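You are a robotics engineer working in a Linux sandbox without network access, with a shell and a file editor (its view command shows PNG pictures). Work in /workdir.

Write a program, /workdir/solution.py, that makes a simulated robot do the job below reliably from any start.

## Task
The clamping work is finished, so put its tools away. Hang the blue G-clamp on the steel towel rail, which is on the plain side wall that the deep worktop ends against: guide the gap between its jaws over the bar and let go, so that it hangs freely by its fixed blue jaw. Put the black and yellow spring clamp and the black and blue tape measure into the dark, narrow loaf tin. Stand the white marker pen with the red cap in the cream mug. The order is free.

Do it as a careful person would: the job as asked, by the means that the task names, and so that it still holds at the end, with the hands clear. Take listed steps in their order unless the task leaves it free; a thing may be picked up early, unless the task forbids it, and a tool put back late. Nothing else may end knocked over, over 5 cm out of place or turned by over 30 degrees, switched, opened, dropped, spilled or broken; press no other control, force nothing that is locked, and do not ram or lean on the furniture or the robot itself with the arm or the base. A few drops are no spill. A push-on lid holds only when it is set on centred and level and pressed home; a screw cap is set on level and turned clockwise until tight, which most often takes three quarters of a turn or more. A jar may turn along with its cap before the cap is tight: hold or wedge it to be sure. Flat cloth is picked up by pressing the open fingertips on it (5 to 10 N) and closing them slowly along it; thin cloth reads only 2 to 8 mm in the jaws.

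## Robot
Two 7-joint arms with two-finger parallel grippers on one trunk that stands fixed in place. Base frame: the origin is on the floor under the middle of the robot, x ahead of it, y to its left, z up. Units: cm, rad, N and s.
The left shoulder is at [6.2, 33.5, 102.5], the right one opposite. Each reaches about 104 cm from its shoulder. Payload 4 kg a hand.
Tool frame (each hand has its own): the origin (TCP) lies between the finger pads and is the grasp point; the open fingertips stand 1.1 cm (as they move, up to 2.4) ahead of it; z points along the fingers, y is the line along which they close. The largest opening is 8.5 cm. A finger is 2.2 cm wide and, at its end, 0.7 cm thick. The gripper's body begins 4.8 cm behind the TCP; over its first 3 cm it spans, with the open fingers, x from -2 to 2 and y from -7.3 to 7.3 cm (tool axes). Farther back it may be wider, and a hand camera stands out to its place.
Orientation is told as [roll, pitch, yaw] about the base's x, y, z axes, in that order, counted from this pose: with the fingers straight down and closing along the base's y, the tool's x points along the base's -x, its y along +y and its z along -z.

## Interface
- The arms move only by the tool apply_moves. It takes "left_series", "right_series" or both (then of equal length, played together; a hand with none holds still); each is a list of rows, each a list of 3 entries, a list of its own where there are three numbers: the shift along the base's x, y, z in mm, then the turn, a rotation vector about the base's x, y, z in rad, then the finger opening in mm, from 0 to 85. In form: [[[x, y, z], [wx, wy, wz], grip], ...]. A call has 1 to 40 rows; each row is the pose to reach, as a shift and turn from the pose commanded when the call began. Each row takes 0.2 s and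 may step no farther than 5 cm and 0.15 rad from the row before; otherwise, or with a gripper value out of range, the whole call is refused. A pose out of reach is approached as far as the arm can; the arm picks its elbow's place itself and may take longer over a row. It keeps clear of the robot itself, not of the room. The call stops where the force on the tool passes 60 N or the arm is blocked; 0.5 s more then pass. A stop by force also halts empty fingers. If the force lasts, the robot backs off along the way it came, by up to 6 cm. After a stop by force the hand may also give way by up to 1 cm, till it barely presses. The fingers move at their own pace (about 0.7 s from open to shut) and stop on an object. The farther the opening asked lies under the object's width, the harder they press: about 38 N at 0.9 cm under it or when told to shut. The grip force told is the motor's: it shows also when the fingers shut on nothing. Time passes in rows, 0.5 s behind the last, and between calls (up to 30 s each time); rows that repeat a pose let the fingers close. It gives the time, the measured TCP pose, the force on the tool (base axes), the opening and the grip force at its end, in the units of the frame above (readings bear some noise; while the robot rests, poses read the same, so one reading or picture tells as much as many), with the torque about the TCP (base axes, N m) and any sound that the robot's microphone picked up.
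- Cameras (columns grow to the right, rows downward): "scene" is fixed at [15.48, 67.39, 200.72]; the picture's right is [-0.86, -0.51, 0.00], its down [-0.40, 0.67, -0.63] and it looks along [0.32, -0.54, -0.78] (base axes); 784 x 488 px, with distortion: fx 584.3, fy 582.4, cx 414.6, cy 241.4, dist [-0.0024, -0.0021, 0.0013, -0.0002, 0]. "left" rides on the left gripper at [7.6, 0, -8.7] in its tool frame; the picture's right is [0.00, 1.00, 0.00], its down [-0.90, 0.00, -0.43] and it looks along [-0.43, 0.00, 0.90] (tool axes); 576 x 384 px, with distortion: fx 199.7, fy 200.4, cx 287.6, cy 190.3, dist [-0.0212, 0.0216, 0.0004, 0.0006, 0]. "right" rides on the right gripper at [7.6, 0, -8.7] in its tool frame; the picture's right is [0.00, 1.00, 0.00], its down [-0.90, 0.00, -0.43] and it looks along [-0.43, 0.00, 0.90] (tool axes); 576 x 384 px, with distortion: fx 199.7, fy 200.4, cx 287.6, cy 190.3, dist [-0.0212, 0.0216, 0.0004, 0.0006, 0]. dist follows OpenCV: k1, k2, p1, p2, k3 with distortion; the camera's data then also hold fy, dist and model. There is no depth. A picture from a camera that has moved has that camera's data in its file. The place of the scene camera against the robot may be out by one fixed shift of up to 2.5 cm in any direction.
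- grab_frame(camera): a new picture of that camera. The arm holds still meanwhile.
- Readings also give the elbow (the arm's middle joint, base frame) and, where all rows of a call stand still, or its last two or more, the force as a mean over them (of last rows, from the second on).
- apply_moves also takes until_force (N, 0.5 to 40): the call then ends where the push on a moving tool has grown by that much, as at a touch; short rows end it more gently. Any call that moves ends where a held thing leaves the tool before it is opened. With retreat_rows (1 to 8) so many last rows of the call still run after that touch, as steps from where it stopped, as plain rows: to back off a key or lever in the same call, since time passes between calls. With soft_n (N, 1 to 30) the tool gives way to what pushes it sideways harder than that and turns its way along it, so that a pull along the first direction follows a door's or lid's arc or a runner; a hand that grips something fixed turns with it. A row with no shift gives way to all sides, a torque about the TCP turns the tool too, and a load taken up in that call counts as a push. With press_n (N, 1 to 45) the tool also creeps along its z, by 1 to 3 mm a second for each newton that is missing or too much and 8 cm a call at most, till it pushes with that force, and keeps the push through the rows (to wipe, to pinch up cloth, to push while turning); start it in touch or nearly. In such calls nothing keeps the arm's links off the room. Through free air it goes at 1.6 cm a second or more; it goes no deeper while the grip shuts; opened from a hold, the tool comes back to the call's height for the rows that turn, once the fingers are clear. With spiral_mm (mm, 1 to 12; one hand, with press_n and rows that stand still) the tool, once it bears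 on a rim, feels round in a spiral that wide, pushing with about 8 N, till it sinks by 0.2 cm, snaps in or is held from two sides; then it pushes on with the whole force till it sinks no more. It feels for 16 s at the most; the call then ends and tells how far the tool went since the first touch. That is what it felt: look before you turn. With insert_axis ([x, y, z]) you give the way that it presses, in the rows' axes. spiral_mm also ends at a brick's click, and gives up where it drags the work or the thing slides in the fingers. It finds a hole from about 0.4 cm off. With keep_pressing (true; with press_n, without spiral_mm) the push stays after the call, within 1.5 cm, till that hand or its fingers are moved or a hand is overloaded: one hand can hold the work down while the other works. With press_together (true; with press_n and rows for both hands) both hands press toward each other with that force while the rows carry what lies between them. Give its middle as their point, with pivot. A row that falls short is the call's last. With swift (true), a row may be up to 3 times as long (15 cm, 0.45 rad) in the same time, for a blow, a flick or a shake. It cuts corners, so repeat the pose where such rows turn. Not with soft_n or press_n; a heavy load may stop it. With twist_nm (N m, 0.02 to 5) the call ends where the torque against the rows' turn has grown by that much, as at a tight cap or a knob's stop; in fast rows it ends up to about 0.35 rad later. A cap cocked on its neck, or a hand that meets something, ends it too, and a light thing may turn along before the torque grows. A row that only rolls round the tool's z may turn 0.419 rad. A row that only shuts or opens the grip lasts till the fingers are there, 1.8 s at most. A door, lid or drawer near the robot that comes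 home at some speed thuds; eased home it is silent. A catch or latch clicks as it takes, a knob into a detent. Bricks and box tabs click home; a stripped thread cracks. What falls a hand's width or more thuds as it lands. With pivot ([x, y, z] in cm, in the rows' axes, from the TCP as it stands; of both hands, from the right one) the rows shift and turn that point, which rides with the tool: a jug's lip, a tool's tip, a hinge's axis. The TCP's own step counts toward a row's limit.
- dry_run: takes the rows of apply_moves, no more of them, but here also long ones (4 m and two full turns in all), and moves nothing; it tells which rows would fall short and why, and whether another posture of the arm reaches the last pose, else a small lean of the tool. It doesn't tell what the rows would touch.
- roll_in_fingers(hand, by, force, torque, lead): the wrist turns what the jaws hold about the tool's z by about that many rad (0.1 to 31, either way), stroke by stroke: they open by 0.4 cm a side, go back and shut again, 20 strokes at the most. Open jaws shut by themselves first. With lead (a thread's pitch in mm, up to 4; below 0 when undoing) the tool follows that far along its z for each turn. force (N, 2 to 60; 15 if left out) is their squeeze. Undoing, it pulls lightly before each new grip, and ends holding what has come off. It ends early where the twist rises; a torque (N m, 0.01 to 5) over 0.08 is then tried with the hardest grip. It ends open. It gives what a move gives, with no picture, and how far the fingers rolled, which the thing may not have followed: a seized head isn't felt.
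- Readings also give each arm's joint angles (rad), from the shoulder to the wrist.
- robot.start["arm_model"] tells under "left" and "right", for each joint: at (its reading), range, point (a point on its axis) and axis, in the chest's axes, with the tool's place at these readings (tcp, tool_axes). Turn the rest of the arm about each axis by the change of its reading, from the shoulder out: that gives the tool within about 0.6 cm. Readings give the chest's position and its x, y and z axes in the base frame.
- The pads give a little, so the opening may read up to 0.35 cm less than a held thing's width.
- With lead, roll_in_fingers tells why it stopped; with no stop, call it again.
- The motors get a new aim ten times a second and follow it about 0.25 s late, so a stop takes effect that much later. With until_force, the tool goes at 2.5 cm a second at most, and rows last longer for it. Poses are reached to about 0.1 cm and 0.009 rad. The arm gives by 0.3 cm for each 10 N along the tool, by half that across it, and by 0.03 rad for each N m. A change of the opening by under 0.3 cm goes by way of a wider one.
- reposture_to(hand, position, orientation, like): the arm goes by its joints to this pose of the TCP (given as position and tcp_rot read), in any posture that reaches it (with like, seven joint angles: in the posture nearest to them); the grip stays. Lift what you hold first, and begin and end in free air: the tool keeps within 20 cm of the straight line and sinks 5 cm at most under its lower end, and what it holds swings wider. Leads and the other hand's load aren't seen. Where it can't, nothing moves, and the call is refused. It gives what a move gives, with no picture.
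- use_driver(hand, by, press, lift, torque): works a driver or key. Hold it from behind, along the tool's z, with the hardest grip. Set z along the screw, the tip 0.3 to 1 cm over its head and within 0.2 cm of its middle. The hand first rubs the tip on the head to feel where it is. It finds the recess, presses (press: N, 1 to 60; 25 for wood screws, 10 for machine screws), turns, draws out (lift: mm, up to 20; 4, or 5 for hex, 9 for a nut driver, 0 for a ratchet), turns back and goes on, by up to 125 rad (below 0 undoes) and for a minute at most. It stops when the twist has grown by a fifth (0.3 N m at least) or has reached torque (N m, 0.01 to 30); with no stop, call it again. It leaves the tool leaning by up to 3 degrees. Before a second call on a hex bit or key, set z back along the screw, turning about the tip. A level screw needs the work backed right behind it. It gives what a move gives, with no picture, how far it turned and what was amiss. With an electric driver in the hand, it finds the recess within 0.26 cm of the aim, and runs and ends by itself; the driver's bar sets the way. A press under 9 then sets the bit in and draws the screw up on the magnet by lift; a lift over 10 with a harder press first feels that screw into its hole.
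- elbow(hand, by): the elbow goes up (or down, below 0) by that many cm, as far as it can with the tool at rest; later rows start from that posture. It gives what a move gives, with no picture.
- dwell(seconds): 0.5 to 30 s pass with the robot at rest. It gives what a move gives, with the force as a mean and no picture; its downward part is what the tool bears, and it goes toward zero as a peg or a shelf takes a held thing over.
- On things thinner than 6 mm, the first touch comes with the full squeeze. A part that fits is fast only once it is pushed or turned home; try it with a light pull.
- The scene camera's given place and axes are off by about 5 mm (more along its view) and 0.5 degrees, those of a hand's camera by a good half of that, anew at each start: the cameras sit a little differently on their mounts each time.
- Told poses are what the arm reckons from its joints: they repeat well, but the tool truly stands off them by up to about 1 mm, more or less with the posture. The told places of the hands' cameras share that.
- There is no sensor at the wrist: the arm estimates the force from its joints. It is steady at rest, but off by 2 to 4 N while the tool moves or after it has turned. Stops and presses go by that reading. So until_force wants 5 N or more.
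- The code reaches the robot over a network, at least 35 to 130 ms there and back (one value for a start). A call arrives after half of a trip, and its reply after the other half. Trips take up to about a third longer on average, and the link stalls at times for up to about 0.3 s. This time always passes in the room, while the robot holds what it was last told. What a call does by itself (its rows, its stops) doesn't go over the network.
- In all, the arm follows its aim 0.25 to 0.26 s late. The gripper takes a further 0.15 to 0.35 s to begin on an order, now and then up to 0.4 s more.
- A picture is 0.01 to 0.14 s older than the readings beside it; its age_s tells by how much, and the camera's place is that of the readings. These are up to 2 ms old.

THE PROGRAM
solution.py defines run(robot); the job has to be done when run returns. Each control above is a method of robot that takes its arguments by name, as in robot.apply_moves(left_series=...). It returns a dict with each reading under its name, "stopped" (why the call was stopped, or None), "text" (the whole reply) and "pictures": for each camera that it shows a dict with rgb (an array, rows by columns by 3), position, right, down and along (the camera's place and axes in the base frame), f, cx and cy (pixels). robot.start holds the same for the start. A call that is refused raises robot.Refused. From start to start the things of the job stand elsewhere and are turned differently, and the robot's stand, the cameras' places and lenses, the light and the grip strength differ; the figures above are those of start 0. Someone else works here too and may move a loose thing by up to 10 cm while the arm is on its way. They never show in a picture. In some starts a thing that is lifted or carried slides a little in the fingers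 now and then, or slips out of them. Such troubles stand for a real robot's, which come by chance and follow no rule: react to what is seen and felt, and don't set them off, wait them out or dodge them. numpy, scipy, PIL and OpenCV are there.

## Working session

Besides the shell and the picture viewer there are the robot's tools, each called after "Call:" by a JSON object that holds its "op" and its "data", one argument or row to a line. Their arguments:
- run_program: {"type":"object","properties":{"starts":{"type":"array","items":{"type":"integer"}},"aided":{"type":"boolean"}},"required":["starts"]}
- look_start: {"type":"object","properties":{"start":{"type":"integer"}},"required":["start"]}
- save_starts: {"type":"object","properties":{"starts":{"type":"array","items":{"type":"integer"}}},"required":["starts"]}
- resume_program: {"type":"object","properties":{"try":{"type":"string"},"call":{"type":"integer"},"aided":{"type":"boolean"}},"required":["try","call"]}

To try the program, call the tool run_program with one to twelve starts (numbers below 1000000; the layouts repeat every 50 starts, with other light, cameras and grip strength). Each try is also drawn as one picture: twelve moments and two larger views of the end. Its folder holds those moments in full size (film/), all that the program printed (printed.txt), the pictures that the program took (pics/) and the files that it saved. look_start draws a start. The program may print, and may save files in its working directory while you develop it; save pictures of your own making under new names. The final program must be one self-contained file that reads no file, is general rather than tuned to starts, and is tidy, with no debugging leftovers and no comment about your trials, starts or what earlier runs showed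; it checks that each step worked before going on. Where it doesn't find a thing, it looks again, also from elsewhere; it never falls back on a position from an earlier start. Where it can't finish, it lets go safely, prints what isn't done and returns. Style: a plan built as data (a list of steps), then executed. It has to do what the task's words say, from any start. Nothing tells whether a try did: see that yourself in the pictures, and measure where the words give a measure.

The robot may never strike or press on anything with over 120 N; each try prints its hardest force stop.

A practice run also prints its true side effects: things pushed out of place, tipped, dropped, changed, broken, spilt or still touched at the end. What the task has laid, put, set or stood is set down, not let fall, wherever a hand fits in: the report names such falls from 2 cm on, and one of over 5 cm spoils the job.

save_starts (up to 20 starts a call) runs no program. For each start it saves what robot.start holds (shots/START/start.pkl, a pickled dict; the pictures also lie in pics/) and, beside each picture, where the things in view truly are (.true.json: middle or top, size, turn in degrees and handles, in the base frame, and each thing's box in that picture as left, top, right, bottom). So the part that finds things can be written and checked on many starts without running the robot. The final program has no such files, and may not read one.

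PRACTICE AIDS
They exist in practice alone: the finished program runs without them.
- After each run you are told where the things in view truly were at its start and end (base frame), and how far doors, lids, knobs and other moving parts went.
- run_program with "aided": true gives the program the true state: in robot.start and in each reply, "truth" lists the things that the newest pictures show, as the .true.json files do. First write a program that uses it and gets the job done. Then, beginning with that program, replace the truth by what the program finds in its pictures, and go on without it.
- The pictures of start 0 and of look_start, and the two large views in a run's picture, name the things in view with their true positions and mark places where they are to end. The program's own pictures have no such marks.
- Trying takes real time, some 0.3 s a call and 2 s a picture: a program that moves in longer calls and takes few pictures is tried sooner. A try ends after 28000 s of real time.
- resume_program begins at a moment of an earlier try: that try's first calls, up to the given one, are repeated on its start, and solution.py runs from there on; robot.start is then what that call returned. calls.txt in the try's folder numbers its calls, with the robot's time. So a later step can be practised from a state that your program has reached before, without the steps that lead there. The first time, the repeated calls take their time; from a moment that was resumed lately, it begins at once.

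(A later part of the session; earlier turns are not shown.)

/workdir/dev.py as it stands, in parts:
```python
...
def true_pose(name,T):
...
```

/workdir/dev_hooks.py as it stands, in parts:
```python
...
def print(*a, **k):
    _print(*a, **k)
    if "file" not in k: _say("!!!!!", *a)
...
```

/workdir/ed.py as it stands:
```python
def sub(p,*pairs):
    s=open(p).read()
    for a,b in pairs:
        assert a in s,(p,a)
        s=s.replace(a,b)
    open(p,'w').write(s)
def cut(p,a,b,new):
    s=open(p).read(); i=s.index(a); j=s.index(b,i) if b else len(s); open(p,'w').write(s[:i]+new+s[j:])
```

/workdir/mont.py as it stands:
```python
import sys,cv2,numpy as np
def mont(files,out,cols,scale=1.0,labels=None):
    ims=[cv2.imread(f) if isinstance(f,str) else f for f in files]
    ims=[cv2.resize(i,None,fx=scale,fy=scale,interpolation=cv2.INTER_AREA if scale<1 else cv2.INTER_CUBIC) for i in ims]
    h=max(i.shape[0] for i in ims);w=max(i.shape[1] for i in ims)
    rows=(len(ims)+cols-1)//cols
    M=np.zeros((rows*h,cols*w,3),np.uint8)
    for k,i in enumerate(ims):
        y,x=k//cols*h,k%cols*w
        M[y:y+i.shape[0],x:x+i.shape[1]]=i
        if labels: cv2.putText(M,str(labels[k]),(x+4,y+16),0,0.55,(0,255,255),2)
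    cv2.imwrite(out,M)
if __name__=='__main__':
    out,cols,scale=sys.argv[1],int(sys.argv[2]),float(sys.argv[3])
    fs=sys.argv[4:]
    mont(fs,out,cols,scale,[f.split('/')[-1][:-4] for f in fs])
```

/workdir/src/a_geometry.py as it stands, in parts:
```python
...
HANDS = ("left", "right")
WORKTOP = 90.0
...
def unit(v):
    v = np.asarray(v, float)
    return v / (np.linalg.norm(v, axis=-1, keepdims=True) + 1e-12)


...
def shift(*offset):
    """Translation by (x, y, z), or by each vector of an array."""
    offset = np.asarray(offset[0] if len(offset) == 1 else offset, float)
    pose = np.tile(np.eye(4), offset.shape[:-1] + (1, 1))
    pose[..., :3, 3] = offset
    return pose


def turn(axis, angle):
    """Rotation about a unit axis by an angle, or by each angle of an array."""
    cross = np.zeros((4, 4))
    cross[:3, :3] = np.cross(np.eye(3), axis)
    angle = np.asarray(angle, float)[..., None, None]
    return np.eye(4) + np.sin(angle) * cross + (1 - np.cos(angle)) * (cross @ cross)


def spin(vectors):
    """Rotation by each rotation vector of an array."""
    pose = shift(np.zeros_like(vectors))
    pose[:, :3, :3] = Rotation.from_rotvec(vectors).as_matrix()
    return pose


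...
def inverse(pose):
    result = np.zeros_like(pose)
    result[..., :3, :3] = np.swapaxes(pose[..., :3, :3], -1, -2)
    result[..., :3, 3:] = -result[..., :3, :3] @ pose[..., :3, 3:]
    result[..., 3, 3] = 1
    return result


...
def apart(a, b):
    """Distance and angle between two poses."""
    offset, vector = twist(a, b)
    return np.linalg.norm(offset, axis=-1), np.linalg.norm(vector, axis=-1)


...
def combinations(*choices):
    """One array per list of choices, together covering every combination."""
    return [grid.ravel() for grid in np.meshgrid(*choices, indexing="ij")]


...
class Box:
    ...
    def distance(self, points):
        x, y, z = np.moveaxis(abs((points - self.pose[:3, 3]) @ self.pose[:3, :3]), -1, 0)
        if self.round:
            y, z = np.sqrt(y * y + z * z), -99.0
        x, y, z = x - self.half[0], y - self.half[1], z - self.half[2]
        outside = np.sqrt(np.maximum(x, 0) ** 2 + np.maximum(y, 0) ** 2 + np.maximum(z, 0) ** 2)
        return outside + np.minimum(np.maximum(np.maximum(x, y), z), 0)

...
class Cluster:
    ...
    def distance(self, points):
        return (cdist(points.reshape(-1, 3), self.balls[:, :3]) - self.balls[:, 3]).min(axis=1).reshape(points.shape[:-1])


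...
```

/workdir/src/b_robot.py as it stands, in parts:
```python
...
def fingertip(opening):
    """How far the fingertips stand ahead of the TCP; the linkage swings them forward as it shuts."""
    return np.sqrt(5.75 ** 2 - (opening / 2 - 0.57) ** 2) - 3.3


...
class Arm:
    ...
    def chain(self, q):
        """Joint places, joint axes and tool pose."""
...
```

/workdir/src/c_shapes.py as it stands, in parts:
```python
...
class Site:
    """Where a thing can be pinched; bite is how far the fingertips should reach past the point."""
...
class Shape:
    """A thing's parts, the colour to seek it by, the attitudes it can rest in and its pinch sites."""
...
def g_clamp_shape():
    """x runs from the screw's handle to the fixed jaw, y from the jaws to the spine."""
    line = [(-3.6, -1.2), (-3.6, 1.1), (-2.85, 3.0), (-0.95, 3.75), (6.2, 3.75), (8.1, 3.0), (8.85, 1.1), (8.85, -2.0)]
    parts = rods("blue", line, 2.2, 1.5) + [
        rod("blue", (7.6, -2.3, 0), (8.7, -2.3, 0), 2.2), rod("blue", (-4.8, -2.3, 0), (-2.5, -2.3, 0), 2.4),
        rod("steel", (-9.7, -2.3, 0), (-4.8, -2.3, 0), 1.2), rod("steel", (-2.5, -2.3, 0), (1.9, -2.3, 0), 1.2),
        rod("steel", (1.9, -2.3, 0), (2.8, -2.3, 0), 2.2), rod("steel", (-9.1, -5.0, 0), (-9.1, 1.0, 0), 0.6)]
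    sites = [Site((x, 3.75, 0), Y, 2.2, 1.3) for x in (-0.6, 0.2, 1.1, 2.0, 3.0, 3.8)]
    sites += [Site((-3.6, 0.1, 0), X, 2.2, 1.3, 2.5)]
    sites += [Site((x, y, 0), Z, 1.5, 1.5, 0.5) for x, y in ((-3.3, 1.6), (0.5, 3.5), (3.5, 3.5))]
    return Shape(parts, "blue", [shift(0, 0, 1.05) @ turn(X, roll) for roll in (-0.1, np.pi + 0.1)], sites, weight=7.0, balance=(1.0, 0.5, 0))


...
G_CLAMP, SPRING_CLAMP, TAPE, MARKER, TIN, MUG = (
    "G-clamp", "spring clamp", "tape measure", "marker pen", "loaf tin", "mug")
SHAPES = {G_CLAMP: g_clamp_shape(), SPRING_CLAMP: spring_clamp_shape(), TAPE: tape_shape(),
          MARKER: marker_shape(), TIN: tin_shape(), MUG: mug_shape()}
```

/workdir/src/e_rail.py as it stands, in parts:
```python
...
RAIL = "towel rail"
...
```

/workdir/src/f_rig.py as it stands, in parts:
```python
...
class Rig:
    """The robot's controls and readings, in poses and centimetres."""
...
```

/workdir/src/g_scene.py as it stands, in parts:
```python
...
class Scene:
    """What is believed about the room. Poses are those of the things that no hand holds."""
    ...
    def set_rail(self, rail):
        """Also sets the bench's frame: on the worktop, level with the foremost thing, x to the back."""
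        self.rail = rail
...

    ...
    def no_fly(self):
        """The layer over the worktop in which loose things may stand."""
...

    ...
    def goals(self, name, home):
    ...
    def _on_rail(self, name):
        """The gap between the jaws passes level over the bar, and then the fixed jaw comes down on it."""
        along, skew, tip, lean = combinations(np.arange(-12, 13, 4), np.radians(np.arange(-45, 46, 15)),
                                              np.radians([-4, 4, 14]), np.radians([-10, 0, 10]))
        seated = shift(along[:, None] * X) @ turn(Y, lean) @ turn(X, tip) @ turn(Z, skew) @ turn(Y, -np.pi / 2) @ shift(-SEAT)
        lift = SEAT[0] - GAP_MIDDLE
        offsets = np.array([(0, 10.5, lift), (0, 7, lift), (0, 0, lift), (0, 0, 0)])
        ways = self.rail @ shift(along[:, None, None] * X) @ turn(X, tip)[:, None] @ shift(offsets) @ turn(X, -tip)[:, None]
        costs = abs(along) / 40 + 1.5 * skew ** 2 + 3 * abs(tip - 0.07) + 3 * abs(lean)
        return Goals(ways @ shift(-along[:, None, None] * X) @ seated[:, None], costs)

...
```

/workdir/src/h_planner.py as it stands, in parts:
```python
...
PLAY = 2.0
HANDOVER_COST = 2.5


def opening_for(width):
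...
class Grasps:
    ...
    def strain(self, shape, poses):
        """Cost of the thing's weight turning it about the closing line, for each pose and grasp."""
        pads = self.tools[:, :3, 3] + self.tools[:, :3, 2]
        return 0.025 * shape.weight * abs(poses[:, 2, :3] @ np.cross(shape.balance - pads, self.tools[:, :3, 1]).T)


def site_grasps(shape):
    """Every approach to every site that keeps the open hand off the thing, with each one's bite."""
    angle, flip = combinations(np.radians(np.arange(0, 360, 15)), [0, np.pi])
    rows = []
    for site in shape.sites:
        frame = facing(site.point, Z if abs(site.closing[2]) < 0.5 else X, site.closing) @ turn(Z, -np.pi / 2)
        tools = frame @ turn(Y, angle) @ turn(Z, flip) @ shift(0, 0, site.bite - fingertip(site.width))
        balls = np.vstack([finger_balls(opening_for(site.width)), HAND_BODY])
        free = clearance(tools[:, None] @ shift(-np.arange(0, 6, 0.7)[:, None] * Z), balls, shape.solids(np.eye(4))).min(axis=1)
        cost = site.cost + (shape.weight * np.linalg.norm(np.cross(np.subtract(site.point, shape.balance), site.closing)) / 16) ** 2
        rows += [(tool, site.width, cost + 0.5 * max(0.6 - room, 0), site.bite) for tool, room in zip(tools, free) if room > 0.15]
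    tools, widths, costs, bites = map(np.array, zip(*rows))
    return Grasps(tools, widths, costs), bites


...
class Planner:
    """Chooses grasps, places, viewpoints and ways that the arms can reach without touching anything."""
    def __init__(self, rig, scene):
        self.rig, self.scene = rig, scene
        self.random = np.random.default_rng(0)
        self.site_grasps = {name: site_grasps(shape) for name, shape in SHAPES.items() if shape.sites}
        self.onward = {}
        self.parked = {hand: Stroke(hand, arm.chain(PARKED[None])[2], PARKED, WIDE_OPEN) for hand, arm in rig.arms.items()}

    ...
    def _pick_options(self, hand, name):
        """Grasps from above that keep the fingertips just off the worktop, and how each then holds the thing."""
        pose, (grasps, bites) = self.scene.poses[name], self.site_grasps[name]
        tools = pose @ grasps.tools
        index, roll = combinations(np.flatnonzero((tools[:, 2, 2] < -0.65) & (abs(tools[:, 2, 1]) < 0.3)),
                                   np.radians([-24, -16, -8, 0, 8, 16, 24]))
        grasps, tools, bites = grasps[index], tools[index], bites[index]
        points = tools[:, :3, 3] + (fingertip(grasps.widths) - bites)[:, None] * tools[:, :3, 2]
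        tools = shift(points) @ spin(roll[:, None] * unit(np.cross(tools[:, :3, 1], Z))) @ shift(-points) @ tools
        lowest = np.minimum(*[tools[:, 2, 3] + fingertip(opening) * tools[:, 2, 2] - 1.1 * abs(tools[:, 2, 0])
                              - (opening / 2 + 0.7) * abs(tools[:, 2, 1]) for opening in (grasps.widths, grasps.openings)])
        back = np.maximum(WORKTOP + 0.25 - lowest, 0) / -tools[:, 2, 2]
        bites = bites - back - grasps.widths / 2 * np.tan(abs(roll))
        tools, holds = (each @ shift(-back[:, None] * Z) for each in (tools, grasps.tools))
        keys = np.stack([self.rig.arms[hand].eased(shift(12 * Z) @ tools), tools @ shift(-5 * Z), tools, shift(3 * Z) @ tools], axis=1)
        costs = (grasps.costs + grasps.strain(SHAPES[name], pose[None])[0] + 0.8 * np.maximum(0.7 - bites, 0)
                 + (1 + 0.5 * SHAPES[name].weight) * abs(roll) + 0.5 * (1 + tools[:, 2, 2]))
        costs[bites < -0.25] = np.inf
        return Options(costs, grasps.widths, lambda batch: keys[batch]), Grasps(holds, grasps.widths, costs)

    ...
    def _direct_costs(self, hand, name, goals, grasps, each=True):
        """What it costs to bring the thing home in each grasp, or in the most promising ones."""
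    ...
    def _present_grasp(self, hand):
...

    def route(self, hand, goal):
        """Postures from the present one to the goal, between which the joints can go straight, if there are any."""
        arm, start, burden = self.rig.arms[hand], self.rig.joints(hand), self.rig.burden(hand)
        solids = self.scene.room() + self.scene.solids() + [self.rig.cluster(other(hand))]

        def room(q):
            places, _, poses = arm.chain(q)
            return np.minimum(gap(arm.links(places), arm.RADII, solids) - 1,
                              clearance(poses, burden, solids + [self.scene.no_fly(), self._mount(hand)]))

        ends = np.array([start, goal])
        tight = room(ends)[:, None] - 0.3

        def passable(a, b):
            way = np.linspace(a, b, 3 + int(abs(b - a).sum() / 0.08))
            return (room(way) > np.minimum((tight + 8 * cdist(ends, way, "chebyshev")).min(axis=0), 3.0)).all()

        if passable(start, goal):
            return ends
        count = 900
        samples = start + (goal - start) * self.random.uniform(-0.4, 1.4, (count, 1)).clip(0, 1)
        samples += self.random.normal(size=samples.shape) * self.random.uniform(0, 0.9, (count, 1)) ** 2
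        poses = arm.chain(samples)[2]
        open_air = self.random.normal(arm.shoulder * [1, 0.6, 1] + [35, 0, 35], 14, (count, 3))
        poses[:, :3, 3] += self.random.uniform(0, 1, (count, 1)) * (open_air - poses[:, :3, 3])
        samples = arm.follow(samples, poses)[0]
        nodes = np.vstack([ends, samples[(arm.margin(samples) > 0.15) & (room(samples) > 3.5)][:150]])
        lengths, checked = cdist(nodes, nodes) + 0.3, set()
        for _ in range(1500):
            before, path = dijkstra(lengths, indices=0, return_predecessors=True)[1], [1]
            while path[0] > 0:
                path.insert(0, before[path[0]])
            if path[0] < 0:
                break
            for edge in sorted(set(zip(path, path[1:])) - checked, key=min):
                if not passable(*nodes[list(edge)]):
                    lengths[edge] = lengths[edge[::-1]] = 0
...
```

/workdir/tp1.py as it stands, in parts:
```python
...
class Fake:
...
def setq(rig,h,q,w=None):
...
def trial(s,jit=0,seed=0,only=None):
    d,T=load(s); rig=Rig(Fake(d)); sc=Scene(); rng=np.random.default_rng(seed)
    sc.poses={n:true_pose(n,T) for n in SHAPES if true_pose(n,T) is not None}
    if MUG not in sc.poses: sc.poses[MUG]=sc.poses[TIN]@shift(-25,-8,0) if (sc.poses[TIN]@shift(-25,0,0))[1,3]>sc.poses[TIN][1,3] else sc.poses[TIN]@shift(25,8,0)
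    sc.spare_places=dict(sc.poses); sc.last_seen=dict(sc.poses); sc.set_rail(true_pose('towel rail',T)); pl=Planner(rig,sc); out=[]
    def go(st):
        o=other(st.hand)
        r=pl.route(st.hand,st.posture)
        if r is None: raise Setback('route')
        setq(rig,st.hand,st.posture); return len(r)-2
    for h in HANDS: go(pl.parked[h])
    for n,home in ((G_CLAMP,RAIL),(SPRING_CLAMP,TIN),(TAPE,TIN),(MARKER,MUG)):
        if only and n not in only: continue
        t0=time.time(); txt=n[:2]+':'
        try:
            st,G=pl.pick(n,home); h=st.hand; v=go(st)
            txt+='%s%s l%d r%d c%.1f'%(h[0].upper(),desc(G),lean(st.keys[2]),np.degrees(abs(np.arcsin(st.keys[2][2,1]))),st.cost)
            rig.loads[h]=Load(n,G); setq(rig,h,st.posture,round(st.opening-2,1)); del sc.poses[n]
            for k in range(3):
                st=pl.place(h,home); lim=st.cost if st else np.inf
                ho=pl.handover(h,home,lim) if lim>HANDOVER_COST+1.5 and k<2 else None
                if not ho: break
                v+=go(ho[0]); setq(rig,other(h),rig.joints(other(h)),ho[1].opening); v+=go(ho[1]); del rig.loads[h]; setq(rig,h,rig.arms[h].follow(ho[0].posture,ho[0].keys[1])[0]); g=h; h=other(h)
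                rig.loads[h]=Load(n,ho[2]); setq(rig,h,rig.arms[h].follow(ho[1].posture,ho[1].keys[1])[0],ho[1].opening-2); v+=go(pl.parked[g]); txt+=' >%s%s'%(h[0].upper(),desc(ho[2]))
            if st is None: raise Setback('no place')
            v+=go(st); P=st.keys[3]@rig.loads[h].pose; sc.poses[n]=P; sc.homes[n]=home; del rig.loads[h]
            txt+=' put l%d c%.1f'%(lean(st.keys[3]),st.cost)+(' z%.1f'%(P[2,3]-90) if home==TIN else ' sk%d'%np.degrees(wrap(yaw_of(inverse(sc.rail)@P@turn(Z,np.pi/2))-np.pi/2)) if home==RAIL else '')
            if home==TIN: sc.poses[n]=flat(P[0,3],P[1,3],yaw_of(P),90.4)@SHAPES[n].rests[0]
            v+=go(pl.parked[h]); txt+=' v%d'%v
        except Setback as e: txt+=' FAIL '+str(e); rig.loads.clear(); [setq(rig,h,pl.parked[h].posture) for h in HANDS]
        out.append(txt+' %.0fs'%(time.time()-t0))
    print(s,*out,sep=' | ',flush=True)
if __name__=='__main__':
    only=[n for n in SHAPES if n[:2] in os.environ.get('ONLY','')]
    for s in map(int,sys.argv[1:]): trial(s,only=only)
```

```bash
cd /workdir && python - <<'E'
from ed import *
cut('src/c_shapes.py',"    sites = [Site((x, 3.75, 0), Y, 2.2, 1.3)","    return Shape(parts, \"blue\", [shift(0, 0, 1.05)",
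"""    across_all = [Site((x, 0.98, 0), Y, 7.7, 1.8) for x in (-0.3, 0.4)]
    on_spine = [Site((x, 3.75, 0), Y, 2.2, 1.5, 1.5) for x in (1.1, 2.4, 3.6, 4.6)]
    sites = across_all + on_spine + [Site((-3.6, 0.1, 0), X, 2.3, 1.5, 1.5)]
""")
sub('src/h_planner.py',
('''        """Cost of the thing's weight turning it about the closing line, for each pose and grasp."""
        pads = self.tools[:, :3, 3] + self.tools[:, :3, 2]
        return 0.025 * shape.weight * abs(poses[:, 2, :3] @ np.cross(shape.balance - pads, self.tools[:, :3, 1]).T)
''','''        """Cost of the squeeze that keeps the thing from turning in the fingers, for each pose and grasp.

        Flat pads resist a turn in the thing's own plane far better than one out of it.
        """
        pads = self.tools[:, :3, 3] + (fingertip(self.widths) - 1.2)[:, None] * self.tools[:, :3, 2]
        levers = shape.weight * (shape.balance - pads) * [1, 1, 0]
        return sum((poses[:, 2, :3] @ np.cross(axis, levers).T) ** 2 for axis in (X, Y, 0.3 * Z)) / EASY_SQUEEZE ** 2
'''),
("HANDOVER_COST = 2.5\n","HANDOVER_COST = 2.5\nEASY_SQUEEZE = 13.0\n"),
("""        cost = site.cost + (shape.weight * np.linalg.norm(np.cross(np.subtract(site.point, shape.balance), site.closing)) / 16) ** 2
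        rows += [(tool, site.width, cost + 0.5""","""        rows += [(tool, site.width, site.cost + 0.5"""),
("        self.onward = {}\n","        self.onward, self.failed_holds = {}, []\n"),
("""        tools = shift(points) @ spin(roll[:, None] * unit(np.cross(tools[:, :3, 1], Z))) @ shift(-points) @ tools
""","""        jaws = [points[:, 2] + side * grasps.widths / 2 * tools[:, 2, 1] for side in (-1, 1)]
        tilts = (roll - np.arcsin(tools[:, 2, 1]))[:, None] * unit(np.cross(tools[:, :3, 1], Z))
        tools = shift(points) @ spin(tilts) @ shift(-points) @ tools
"""),
("""        back = np.maximum(WORKTOP + 0.25 - lowest, 0) / -tools[:, 2, 2]
        bites = bites - back - grasps.widths / 2 * np.tan(abs(roll))
        tools, holds = (each @ shift(-back[:, None] * Z) for each in (tools, grasps.tools))
""","""        back = np.maximum(WORKTOP + 0.08 - lowest, 0) / -tools[:, 2, 2]
        tools, holds = (each @ shift(-back[:, None] * Z) for each in (tools, grasps.tools))
        tips = tools[:, 2, 3] + fingertip(grasps.widths) * tools[:, 2, 2]
        bites = np.minimum(*[jaw - tips - side * grasps.widths / 2 * tools[:, 2, 1] for jaw, side in zip(jaws, (-1, 1))])
"""),
("""        costs[bites < -0.25] = np.inf
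""","""        for failed in [hold for each, hold in self.failed_holds if each == name]:
            costs += apart(holds, inverse(failed))[1] < 0.5
        costs[bites < -0.35] = np.inf
"""),
("[-24, -16, -8, 0, 8, 16, 24]","[-24, -18, -12, -6, 0, 6, 12, 18, 24]"),
("""    def route(self, hand, goal):""",'''    def _hazard(self, hand, q):
        """How far each posture overtaxes the grip; that counts most where the load would fall to the floor."""
        load = self.rig.loads.get(hand)
        if not load:
            return np.zeros(q.shape[:-1])
        poses = self.rig.arms[hand].chain(q.reshape(-1, 7))[2] @ load.pose
        excess = np.maximum(self._present_grasp(hand).strain(SHAPES[load.name], poses)[:, 0] - 1, 0)
        return (excess * (1 + 2 * np.clip(self.scene.no_fly().distance(poses[:, :3, 3] * [1, 1, 0] + WORKTOP * Z), 0, 5))).reshape(q.shape[:-1])

    def route(self, hand, goal):'''),
("""        if passable(start, goal):
            return ends
""","""        if not self._hazard(hand, np.linspace(start, goal, 12)).any() and passable(start, goal):
            return ends
"""),
("""        lengths, checked = cdist(nodes, nodes) + 0.3, set()
""","""        hazards = sum(self._hazard(hand, nodes + share * (nodes[:, None] - nodes)) for share in (0.05, 0.22, 0.4)) / 6
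        lengths, checked = cdist(nodes, nodes) * (1 + hazards + hazards.T) + 0.3, set()
"""))
sub('tp1.py',("""        setq(rig,st.hand,st.posture); return len(r)-2""","""        if st.hand in rig.loads and rig.loads[st.hand].name==G_CLAMP:
            W=np.concatenate([np.linspace(a,b,15) for a,b in zip(r,r[1:])]); P=rig.arms[st.hand].chain(W)[2]@rig.loads[st.hand].pose
            N=EASY_SQUEEZE*np.sqrt(pl._present_grasp(st.hand).strain(SHAPES[G_CLAMP],P)[:,0]); off=sc.no_fly().distance(P[:,:3,3]*[1,1,0]+90*Z)>0; notes.append('N%d/%d'%(N.max(),N[off].max(initial=0)))
        setq(rig,st.hand,st.posture); return len(r)-2"""),("pl=Planner(rig,sc); out=[]","pl=Planner(rig,sc); out=[]; notes=[]"),("print(s,*out,","print(s,*out,' '.join(notes),"),
("round(st.opening-2,1)","st.width"),("ho[1].opening-2)","ho[1].width)"),
("    sc.spare_places=dict","    for n in (only or []):\n        if jit: a=rng.uniform(0,7); sc.poses[n]=shift(sc.poses[n][:3,3]+jit*np.array([np.cos(a),np.sin(a),0]))@turn(Z,rng.uniform(0,7))@shift(-sc.poses[n][:3,3])@sc.poses[n]\n    sc.spare_places=dict"),
("trial(s,only=only)","trial(s,only=only,jit=float(os.environ.get('JIT',0)),seed=s+100*int(os.environ.get('SEED',0)))"))
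E
grep -n "def true_pose" -A16 dev.py; export OMP_NUM_THREADS=1 OPENBLAS_NUM_THREADS=1; (ONLY=G- python tp1.py $(seq 0 19) > /tmp/a.txt 2>&1 & ONLY=G- python tp1.py $(seq 20 39) > /tmp/b.txt 2>&1; wait); cat /tmp/a.txt /tmp/b.txt
```

```text
38:def true_pose(name,T):
39-    t=T.get(TN.get(name,name))
40-    if t is None: return None
41-    a=np.radians(t['yaw']); c=np.array(t.get('centre',t.get('top')),float)
42-    P=np.eye(4); P[:2,:2]=[[np.cos(a),-np.sin(a)],[np.sin(a),np.cos(a)]]
43-    if name=='spring clamp': c+=P[:3,1]*-2.15; c[2]+=.05
44-    if name=='mug':
45-        if 'centre' in t: c+=P[:3,0]*-1.85
46-        c[2]=90
47-    if name=='loaf tin': c[2]=90
48-    if name=='towel rail': c[2]=110; P[:2,:2]=P[:2,:2]@[[0,-1],[1,0]]
49-    P[:3,3]=c; return P
0 | G-:R(1.2,4 y) l30 r0 c10.2 put l59 c4.9 sk-44 v1 7s | N22/6
1 | G-: FAIL no grasp of the G-clamp leads to the towel rail 4s | 
2 | G-:R(1.4,4 y) l32 r11 c11.2 put l43 c4.6 sk-46 v1 6s | N21/9
3 | G-:L(-3.6,0 x) l30 r0 c11.1 put l86 c2.6 sk-45 v2 9s | N32/14
4 | G-:R(-0.6,1 y) l15 r0 c5.5 put l65 c4.0 sk-45 v1 8s | N9/9
5 | G-:R(-3.6,-0 x) l31 r5 c11.5 put l90 c2.2 sk-30 v3 7s | N31/13
6 | G-:L(0.7,1 y) l15 r0 c4.1 put l95 c3.1 sk-45 v2 2s | N5/3
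7 | G-:L(0.4,1 y) l0 r0 c3.1 put l87 c2.3 sk-45 v3 2s | N5/3
8 | G-:L(0.7,1 y) l15 r0 c3.9 put l95 c3.0 sk-45 v1 2s | N5/2
9 | G-:L(0.4,1 y) l0 r0 c2.9 put l87 c2.1 sk-45 v1 1s | N5/4
10 | G-:R(0.1,1 y) l30 r0 c11.1 >L(4.6,4 y) >R(-0.3,1 y) put l88 c1.6 sk-30 v1 5s | N11/7 N7/7 N2/2
11 | G-:R(1.1,4 y) l18 r17 c8.6 put l89 c1.7 sk-15 v1 5s | N20/10
12 | G-:R(-0.6,1 y) l15 r0 c4.6 put l68 c3.2 sk-30 v2 3s | N9/8
13 | G-:R(2.7,4 y) l32 r11 c11.9 put l43 c4.4 sk-46 v1 5s | N25/10
14 | G-:R(-0.3,1 y) l0 r0 c12.2 >L(4.3,4 y) >R(-3.6,-0 x) put l88 c1.7 sk0 v8 11s | N9/0 N13/0 N23/23
15 | G-:L(0.4,1 y) l0 r0 c2.8 put l87 c1.9 sk-45 v1 2s | N5/5
16 | G-:R(-0.3,1 y) l0 r0 c12.5 >L(4.3,4 y) >R(-3.6,-0 x) put l87 c1.9 sk15 v6 13s | N9/7 N7/4 N21/21
17 | G-:L(4.0,4 y) l45 r5 c13.3 >R(-0.3,1 y) put l87 c2.1 sk45 v3 7s | N31/4 N8/8
18 | G-:L(0.4,1 y) l0 r0 c3.4 put l87 c2.2 sk-45 v1 2s | N5/5
19 | G-:R(0.1,1 y) l30 r0 c10.9 >L(4.3,4 y) >R(-0.3,1 y) put l88 c1.8 sk30 v4 10s | N11/0 N12/9 N6/6
20 | G-:L(3.8,4 y) l45 r0 c13.5 >R(-3.6,-0 x) put l88 c1.2 sk-15 v5 7s | N30/9 N7/7
21 | G-:R(-0.6,1 y) l15 r0 c4.3 put l68 c2.9 sk-30 v2 3s | N9/7
22 | G-:R(0.1,1 y) l15 r0 c6.0 put l65 c4.7 sk-45 v1 6s | N5/4
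23 | G-:R(-0.3,1 y) l0 r0 c12.1 >L(4.3,4 y) >R(-3.6,-0 x) put l88 c1.4 sk0 v8 12s | N9/0 N13/0 N10/8
24 | G-:L(0.4,1 y) l0 r0 c3.3 put l87 c2.1 sk-45 v1 2s | N5/4
25 | G-:L(0.4,1 y) l0 r0 c4.1 put l94 c3.2 sk-44 v1 2s | N5/5
26 | G-:R(0.1,1 y) l30 r0 c11.4 >L(4.6,4 y) >R(-0.3,1 y) put l88 c1.9 sk-30 v1 6s | N11/8 N6/6 N3/3
27 | G-:L(0.4,1 y) l0 r0 c3.3 put l87 c2.1 sk-45 v1 4s | N5/5
28 | G-:L(0.4,1 y) l0 r0 c2.8 put l87 c2.0 sk-45 v1 2s | N5/5
29 | G-:R(0.1,1 y) l30 r0 c11.3 >L(4.3,4 y) >R(-0.3,1 y) put l88 c1.8 sk30 v6 18s | N11/0 N12/0 N9/9
30 | G-:R(-0.6,1 y) l15 r0 c4.5 put l68 c2.9 sk-30 v2 3s | N9/7
31 | G-:R(1.3,4 y) l31 r5 c9.2 put l65 c3.3 sk-44 v1 6s | N22/8
32 | G-:R(0.1,1 y) l15 r0 c5.9 put l65 c4.7 sk-45 v1 6s | N5/4
33 | G-:L(3.8,4 y) l45 r0 c13.7 >R(-3.6,-0 x) put l88 c1.3 sk-15 v5 6s | N30/9 N7/7
34 | G-:L(1.1,4 y) l12 r11 c8.9 put l87 c2.5 sk-45 v1 6s | N21/8
35 | G-:L(0.4,1 y) l0 r0 c2.8 put l87 c2.0 sk-45 v1 1s | N5/1
36 | G-:R(0.1,1 y) l30 r0 c11.0 >L(4.6,4 y) >R(-0.3,1 y) put l88 c1.6 sk-30 v1 5s | N11/5 N3/3 N2/2
37 | G-:R(1.1,4 y) l24 r23 c9.3 put l89 c1.4 sk-15 v1 5s | N18/10
38 | G-:L(0.4,1 y) l0 r0 c3.2 put l87 c2.1 sk-45 v3 3s | N5/4
39 | G-:L(0.7,1 y) l15 r0 c4.0 put l95 c2.8 sk-45 v1 2s | N5/5
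```

```bash
cd /workdir && python - <<'E'
from ed import *
sub('dev.py',("    P[:3,3]=c; return P","    P[:3,3]=c\n    if name=='G-clamp': P[2,3]=91.05; P[:3,1:3]=P[:3,1:3]@[[np.cos(.1),np.sin(.1)],[-np.sin(.1),np.cos(.1)]]\n    return P"))
E
cat > t3.py <<'E'
from tp1 import *
for s in map(int,sys.argv[1:]):
    d,T=load(s); rig=Rig(Fake(d)); sc=Scene()
    sc.poses={n:true_pose(n,T) for n in SHAPES if true_pose(n,T) is not None}; sc.last_seen=dict(sc.poses); sc.set_rail(true_pose('towel rail',T)); pl=Planner(rig,sc)
    g=pl.site_grasps[G_CLAMP][0]; goals=sc.goals(G_CLAMP,RAIL); out=[]
    for h in HANDS:
        c=pl._direct_costs(h,G_CLAMP,goals,g)
        for nm,m in (('W',g.widths>5),('S',g.widths==2.2)):
            for side in (-1,1):
                mm=m&(g.tools[:,2,2]*side>0.1)&np.isfinite(c)
                p=np.degrees(np.arcsin(g.tools[mm,0,2])).round()
                out.append('%s%s%+d %-14s'%(h[0],nm,side,'%d..%d %.1f'%(p.min(),p.max(),c[mm].min()) if mm.any() else '-'))
    print('%2d'%s,sc.rail[:2,3],sc.poses[G_CLAMP][:2,3].round(),*out,flush=True)
E
python - <<'E'
import sys; sys.path.insert(0,'/workdir')
from lib import *
seen={}
for s in range(40):
    d,T=load(s); r=true_pose('towel rail',T); seen.setdefault(tuple(r[:2,3].round()),[]).append(s)
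print(seen); print(*[v[0] for v in seen.values()])
E
```

```text
{(np.float64(35.0), np.float64(-58.0)): [0], (np.float64(80.0), np.float64(-51.0)): [1], (np.float64(35.0), np.float64(-68.0)): [2], (np.float64(20.0), np.float64(-52.0)): [3, 16], (np.float64(15.0), np.float64(-72.0)): [4], (np.float64(72.0), np.float64(-51.0)): [5, 10, 36], (np.float64(62.0), np.float64(-41.0)): [6, 8, 25], (np.float64(58.0), np.float64(-37.0)): [7], (np.float64(65.0), np.float64(-37.0)): [9, 18, 27], (np.float64(65.0), np.float64(-51.0)): [11], (np.float64(25.0), np.float64(-78.0)): [12], (np.float64(80.0), np.float64(-58.0)): [13, 17, 31, 37], (np.float64(15.0), np.float64(-58.0)): [14, 19], (np.float64(65.0), np.float64(-30.0)): [15], (np.float64(87.0), np.float64(-51.0)): [20, 33], (np.float64(20.0), np.float64(-78.0)): [21, 30], (np.float64(20.0), np.float64(-72.0)): [22, 32], (np.float64(15.0), np.float64(-68.0)): [23], (np.float64(69.0), np.float64(-34.0)): [24, 35, 39], (np.float64(72.0), np.float64(-44.0)): [26], (np.float64(62.0), np.float64(-34.0)): [28, 38], (np.float64(10.0), np.float64(-62.0)): [29], (np.float64(72.0), np.float64(-37.0)): [34]}
0 1 2 3 4 5 6 7 9 11 12 13 14 15 20 21 22 23 24 26 28 29 34
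```

```bash
cd /workdir && export OMP_NUM_THREADS=1 OPENBLAS_NUM_THREADS=1; (python t3.py 0 2 3 4 12 14 21 23 29 > /tmp/a.txt 2>&1 & python t3.py 7 6 9 11 5 26 1 13 20 34 > /tmp/b.txt 2>&1; wait); cat /tmp/a.txt /tmp/b.txt
python - <<'E'
from ed import *
sub('src/g_scene.py',("""combinations(np.arange(-12, 13, 4), np.radians(np.arange(-45, 46, 15)),
                                              np.radians([-4, 4, 14]), np.radians([-10, 0, 10]))""","""combinations([-15, -12, -6, 0, 6, 12, 15], np.radians([-56, -45, -30, -15, 0, 15, 30, 45, 56]),
                                              np.radians([-4, 4, 14]), np.radians([-20, -10, 0, 10, 20]))"""))
E
(python t3.py 0 2 3 4 12 14 21 23 29 > /tmp/a.txt 2>&1 & python t3.py 7 6 9 11 5 26 1 13 20 34 > /tmp/b.txt 2>&1; wait); echo; cat /tmp/a.txt /tmp/b.txt
```

```text
 0 [ 35.  -57.5] [81. -7.] lW-1 0..15 3.2      lW+1 -              lS-1 -30..30 4.5    lS+1 -              rW-1 -              rW+1 -30..15 2.3    rS-1 -              rS+1 -15..15 3.9   
 2 [ 35.  -67.5] [ 84. -27.] lW-1 -              lW+1 -              lS-1 -              lS+1 -              rW-1 -30..-30 4.9   rW+1 -30..15 2.0    rS-1 -              rS+1 -15..15 3.5   
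 3 [ 20.  -52.5] [ 66. -16.] lW-1 -              lW+1 -15..15 2.0    lS-1 -              lS+1 -30..30 3.5    rW-1 -              rW+1 -30..15 2.1    rS-1 -              rS+1 -15..15 3.7   
 4 [ 15.  -72.5] [ 62. -31.] lW-1 -              lW+1 -              lS-1 -              lS+1 -              rW-1 -30..-15 4.8   rW+1 -30..15 1.6    rS-1 -              rS+1 -15..15 2.9   
12 [ 25.  -77.5] [ 72. -35.] lW-1 -              lW+1 -              lS-1 -              lS+1 -              rW-1 -30..-15 3.7   rW+1 -30..15 1.6    rS-1 -15..0 4.5     rS+1 -15..15 3.1   
14 [ 15.  -57.5] [ 63. -21.] lW-1 -              lW+1 15..15 3.5     lS-1 -              lS+1 0..30 3.7      rW-1 -              rW+1 -30..15 1.8    rS-1 -              rS+1 -15..15 3.3   
21 [ 20.  -77.5] [ 68. -36.] lW-1 -              lW+1 -              lS-1 -              lS+1 -              rW-1 -30..-15 3.3   rW+1 -30..15 1.6    rS-1 -15..0 3.8     rS+1 -15..15 3.2   
23 [ 15.  -67.5] [ 63. -30.] lW-1 -              lW+1 -              lS-1 -              lS+1 -              rW-1 -              rW+1 -30..15 1.7    rS-1 -              rS+1 -15..15 3.0   
29 [ 10.  -62.5] [ 55. -17.] lW-1 -              lW+1 -              lS-1 -              lS+1 -              rW-1 -              rW+1 -30..15 2.0    rS-1 -              rS+1 -15..15 3.1   
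 7 [ 58.4 -37.1] [61. 27.] lW-1 -30..15 2.2    lW+1 -30..15 1.7    lS-1 -30..30 3.8    lS+1 -30..30 3.1    rW-1 -30..-15 3.6   rW+1 -30..15 2.1    rS-1 0..0 4.5       rS+1 -15..15 3.6   
 6 [ 61.9 -40.6] [66. 22.] lW-1 15..15 3.2     lW+1 -15..15 2.0    lS-1 -15..30 3.9    lS+1 -30..30 3.6    rW-1 -30..0 3.3     rW+1 -30..15 1.9    rS-1 0..15 4.3      rS+1 -15..15 3.5   
 9 [ 65.4 -37.1] [71. 21.] lW-1 -15..15 2.3    lW+1 -15..15 2.0    lS-1 -30..30 3.8    lS+1 -30..30 3.6    rW-1 -30..15 2.8    rW+1 -30..15 2.1    rS-1 -15..15 4.3    rS+1 -15..15 3.7   
11 [ 65.4 -51.3] [71. 13.] lW-1 -              lW+1 -              lS-1 -              lS+1 -              rW-1 -30..15 2.2    rW+1 -30..15 1.8    rS-1 -15..15 3.2    rS+1 -15..15 3.3   
 5 [ 72.5 -51.2] [80.  8.] lW-1 -              lW+1 -              lS-1 -              lS+1 -              rW-1 -30..15 2.0    rW+1 -30..15 1.9    rS-1 -30..15 3.0    rS+1 -30..15 3.4   
26 [ 72.5 -44.2] [66. 24.] lW-1 -              lW+1 -              lS-1 -              lS+1 -              rW-1 -30..15 2.3    rW+1 -30..15 1.9    rS-1 -15..15 3.3    rS+1 -15..15 3.6   
 1 [ 79.6 -51.2] [87. 11.] lW-1 -              lW+1 -              lS-1 -              lS+1 -              rW-1 -30..15 1.7    rW+1 -30..15 2.0    rS-1 -30..30 2.9    rS+1 -30..15 3.6   
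13 [ 79.5 -58.3] [86.  4.] lW-1 -              lW+1 -              lS-1 -              lS+1 -              rW-1 -30..15 1.6    rW+1 -30..15 1.9    rS-1 -30..30 2.9    rS+1 -30..15 3.5   
20 [ 86.6 -51.2] [91. 11.] lW-1 -              lW+1 -              lS-1 -              lS+1 -              rW-1 -30..15 1.6    rW+1 -15..15 2.3    rS-1 -30..30 2.9    rS+1 -30..15 3.8   
34 [ 72.5 -37.1] [81. 20.] lW-1 -              lW+1 -              lS-1 15..30 4.8     lS+1 0..30 4.1      rW-1 -30..15 2.3    rW+1 -30..15 2.2    rS-1 -15..15 3.5    rS+1 -15..15 3.8   

 0 [ 35.  -57.5] [81. -7.] lW-1 -30..30 2.8    lW+1 -15..30 2.8    lS-1 -30..30 4.2    lS+1 -15..30 4.3    rW-1 -30..-15 3.8   rW+1 -30..30 2.3    rS-1 -              rS+1 -15..15 3.9   
 2 [ 35.  -67.5] [ 84. -27.] lW-1 -              lW+1 -              lS-1 -              lS+1 -              rW-1 -30..15 3.0    rW+1 -30..30 2.0    rS-1 -              rS+1 0..15 3.5     
 3 [ 20.  -52.5] [ 66. -16.] lW-1 -30..15 3.8    lW+1 -30..30 2.1    lS-1 -30..30 5.0    lS+1 -30..30 3.5    rW-1 -              rW+1 -30..30 2.1    rS-1 -              rS+1 0..15 3.7     
 4 [ 15.  -72.5] [ 62. -31.] lW-1 -              lW+1 -              lS-1 -              lS+1 -              rW-1 -30..-30 4.6   rW+1 -30..30 1.6    rS-1 -              rS+1 -15..15 2.9   
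12 [ 25.  -77.5] [ 72. -35.] lW-1 -              lW+1 -              lS-1 -              lS+1 -              rW-1 -30..30 3.4    rW+1 -30..30 1.6    rS-1 0..0 4.3       rS+1 -15..15 3.1   
14 [ 15.  -57.5] [ 63. -21.] lW-1 -              lW+1 -15..30 2.4    lS-1 -              lS+1 -15..30 3.7    rW-1 -              rW+1 -30..30 1.8    rS-1 -              rS+1 -15..15 3.3   
21 [ 20.  -77.5] [ 68. -36.] lW-1 -              lW+1 -              lS-1 -              lS+1 -              rW-1 -30..0 3.3     rW+1 -30..30 1.6    rS-1 -15..0 3.8     rS+1 -15..15 3.2   
23 [ 15.  -67.5] [ 63. -30.] lW-1 -              lW+1 -              lS-1 -              lS+1 -              rW-1 -30..-30 4.1   rW+1 -30..30 1.7    rS-1 -              rS+1 -15..15 3.0   
29 [ 10.  -62.5] [ 55. -17.] lW-1 -              lW+1 15..15 3.9     lS-1 -              lS+1 -15..30 4.3    rW-1 -              rW+1 -30..30 1.9    rS-1 -              rS+1 -15..15 3.1   
 7 [ 58.4 -37.1] [61. 27.] lW-1 -30..30 2.2    lW+1 -30..30 1.7    lS-1 -30..30 3.7    lS+1 -30..30 3.1    rW-1 -30..15 2.6    rW+1 -30..30 2.0    rS-1 -15..15 3.8    rS+1 -15..15 3.6   
 6 [ 61.9 -40.6] [66. 22.] lW-1 -30..30 2.5    lW+1 -30..30 2.0    lS-1 -30..30 3.9    lS+1 -30..30 3.6    rW-1 -30..30 2.3    rW+1 -30..30 1.9    rS-1 -15..15 3.6    rS+1 -15..15 3.4   
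 9 [ 65.4 -37.1] [71. 21.] lW-1 -30..30 2.3    lW+1 -30..30 2.0    lS-1 -30..30 3.7    lS+1 -30..30 3.6    rW-1 -30..30 2.4    rW+1 -30..30 2.0    rS-1 -15..15 3.7    rS+1 -15..15 3.6   
11 [ 65.4 -51.3] [71. 13.] lW-1 -              lW+1 -              lS-1 -              lS+1 15..15 5.2     rW-1 -30..30 1.7    rW+1 -30..30 1.8    rS-1 -15..15 3.2    rS+1 -15..15 3.3   
 5 [ 72.5 -51.2] [80.  8.] lW-1 -              lW+1 -              lS-1 -              lS+1 -              rW-1 -30..30 1.6    rW+1 -30..30 1.9    rS-1 -30..30 3.0    rS+1 -30..15 3.4   
26 [ 72.5 -44.2] [66. 24.] lW-1 -              lW+1 -              lS-1 -              lS+1 15..15 5.3     rW-1 -30..30 1.9    rW+1 -30..30 2.0    rS-1 -15..15 3.3    rS+1 -15..15 3.5   
 1 [ 79.6 -51.2] [87. 11.] lW-1 -              lW+1 -              lS-1 -              lS+1 -              rW-1 -30..30 1.6    rW+1 -30..30 2.0    rS-1 -30..30 2.9    rS+1 -30..15 3.6   
13 [ 79.5 -58.3] [86.  4.] lW-1 -              lW+1 -              lS-1 -              lS+1 -              rW-1 -30..30 1.6    rW+1 -30..30 1.9    rS-1 -30..30 2.9    rS+1 -30..30 3.4   
20 [ 86.6 -51.2] [91. 11.] lW-1 -              lW+1 -              lS-1 -              lS+1 -              rW-1 -30..30 1.6    rW+1 -30..30 2.2    rS-1 -30..30 2.9    rS+1 -30..15 3.8   
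34 [ 72.5 -37.1] [81. 20.] lW-1 -15..30 2.8    lW+1 -15..30 2.7    lS-1 -15..30 4.1    lS+1 -15..30 4.1    rW-1 -30..30 2.2    rW+1 -30..30 2.2    rS-1 -15..15 3.4    rS+1 -15..15 3.8   
```

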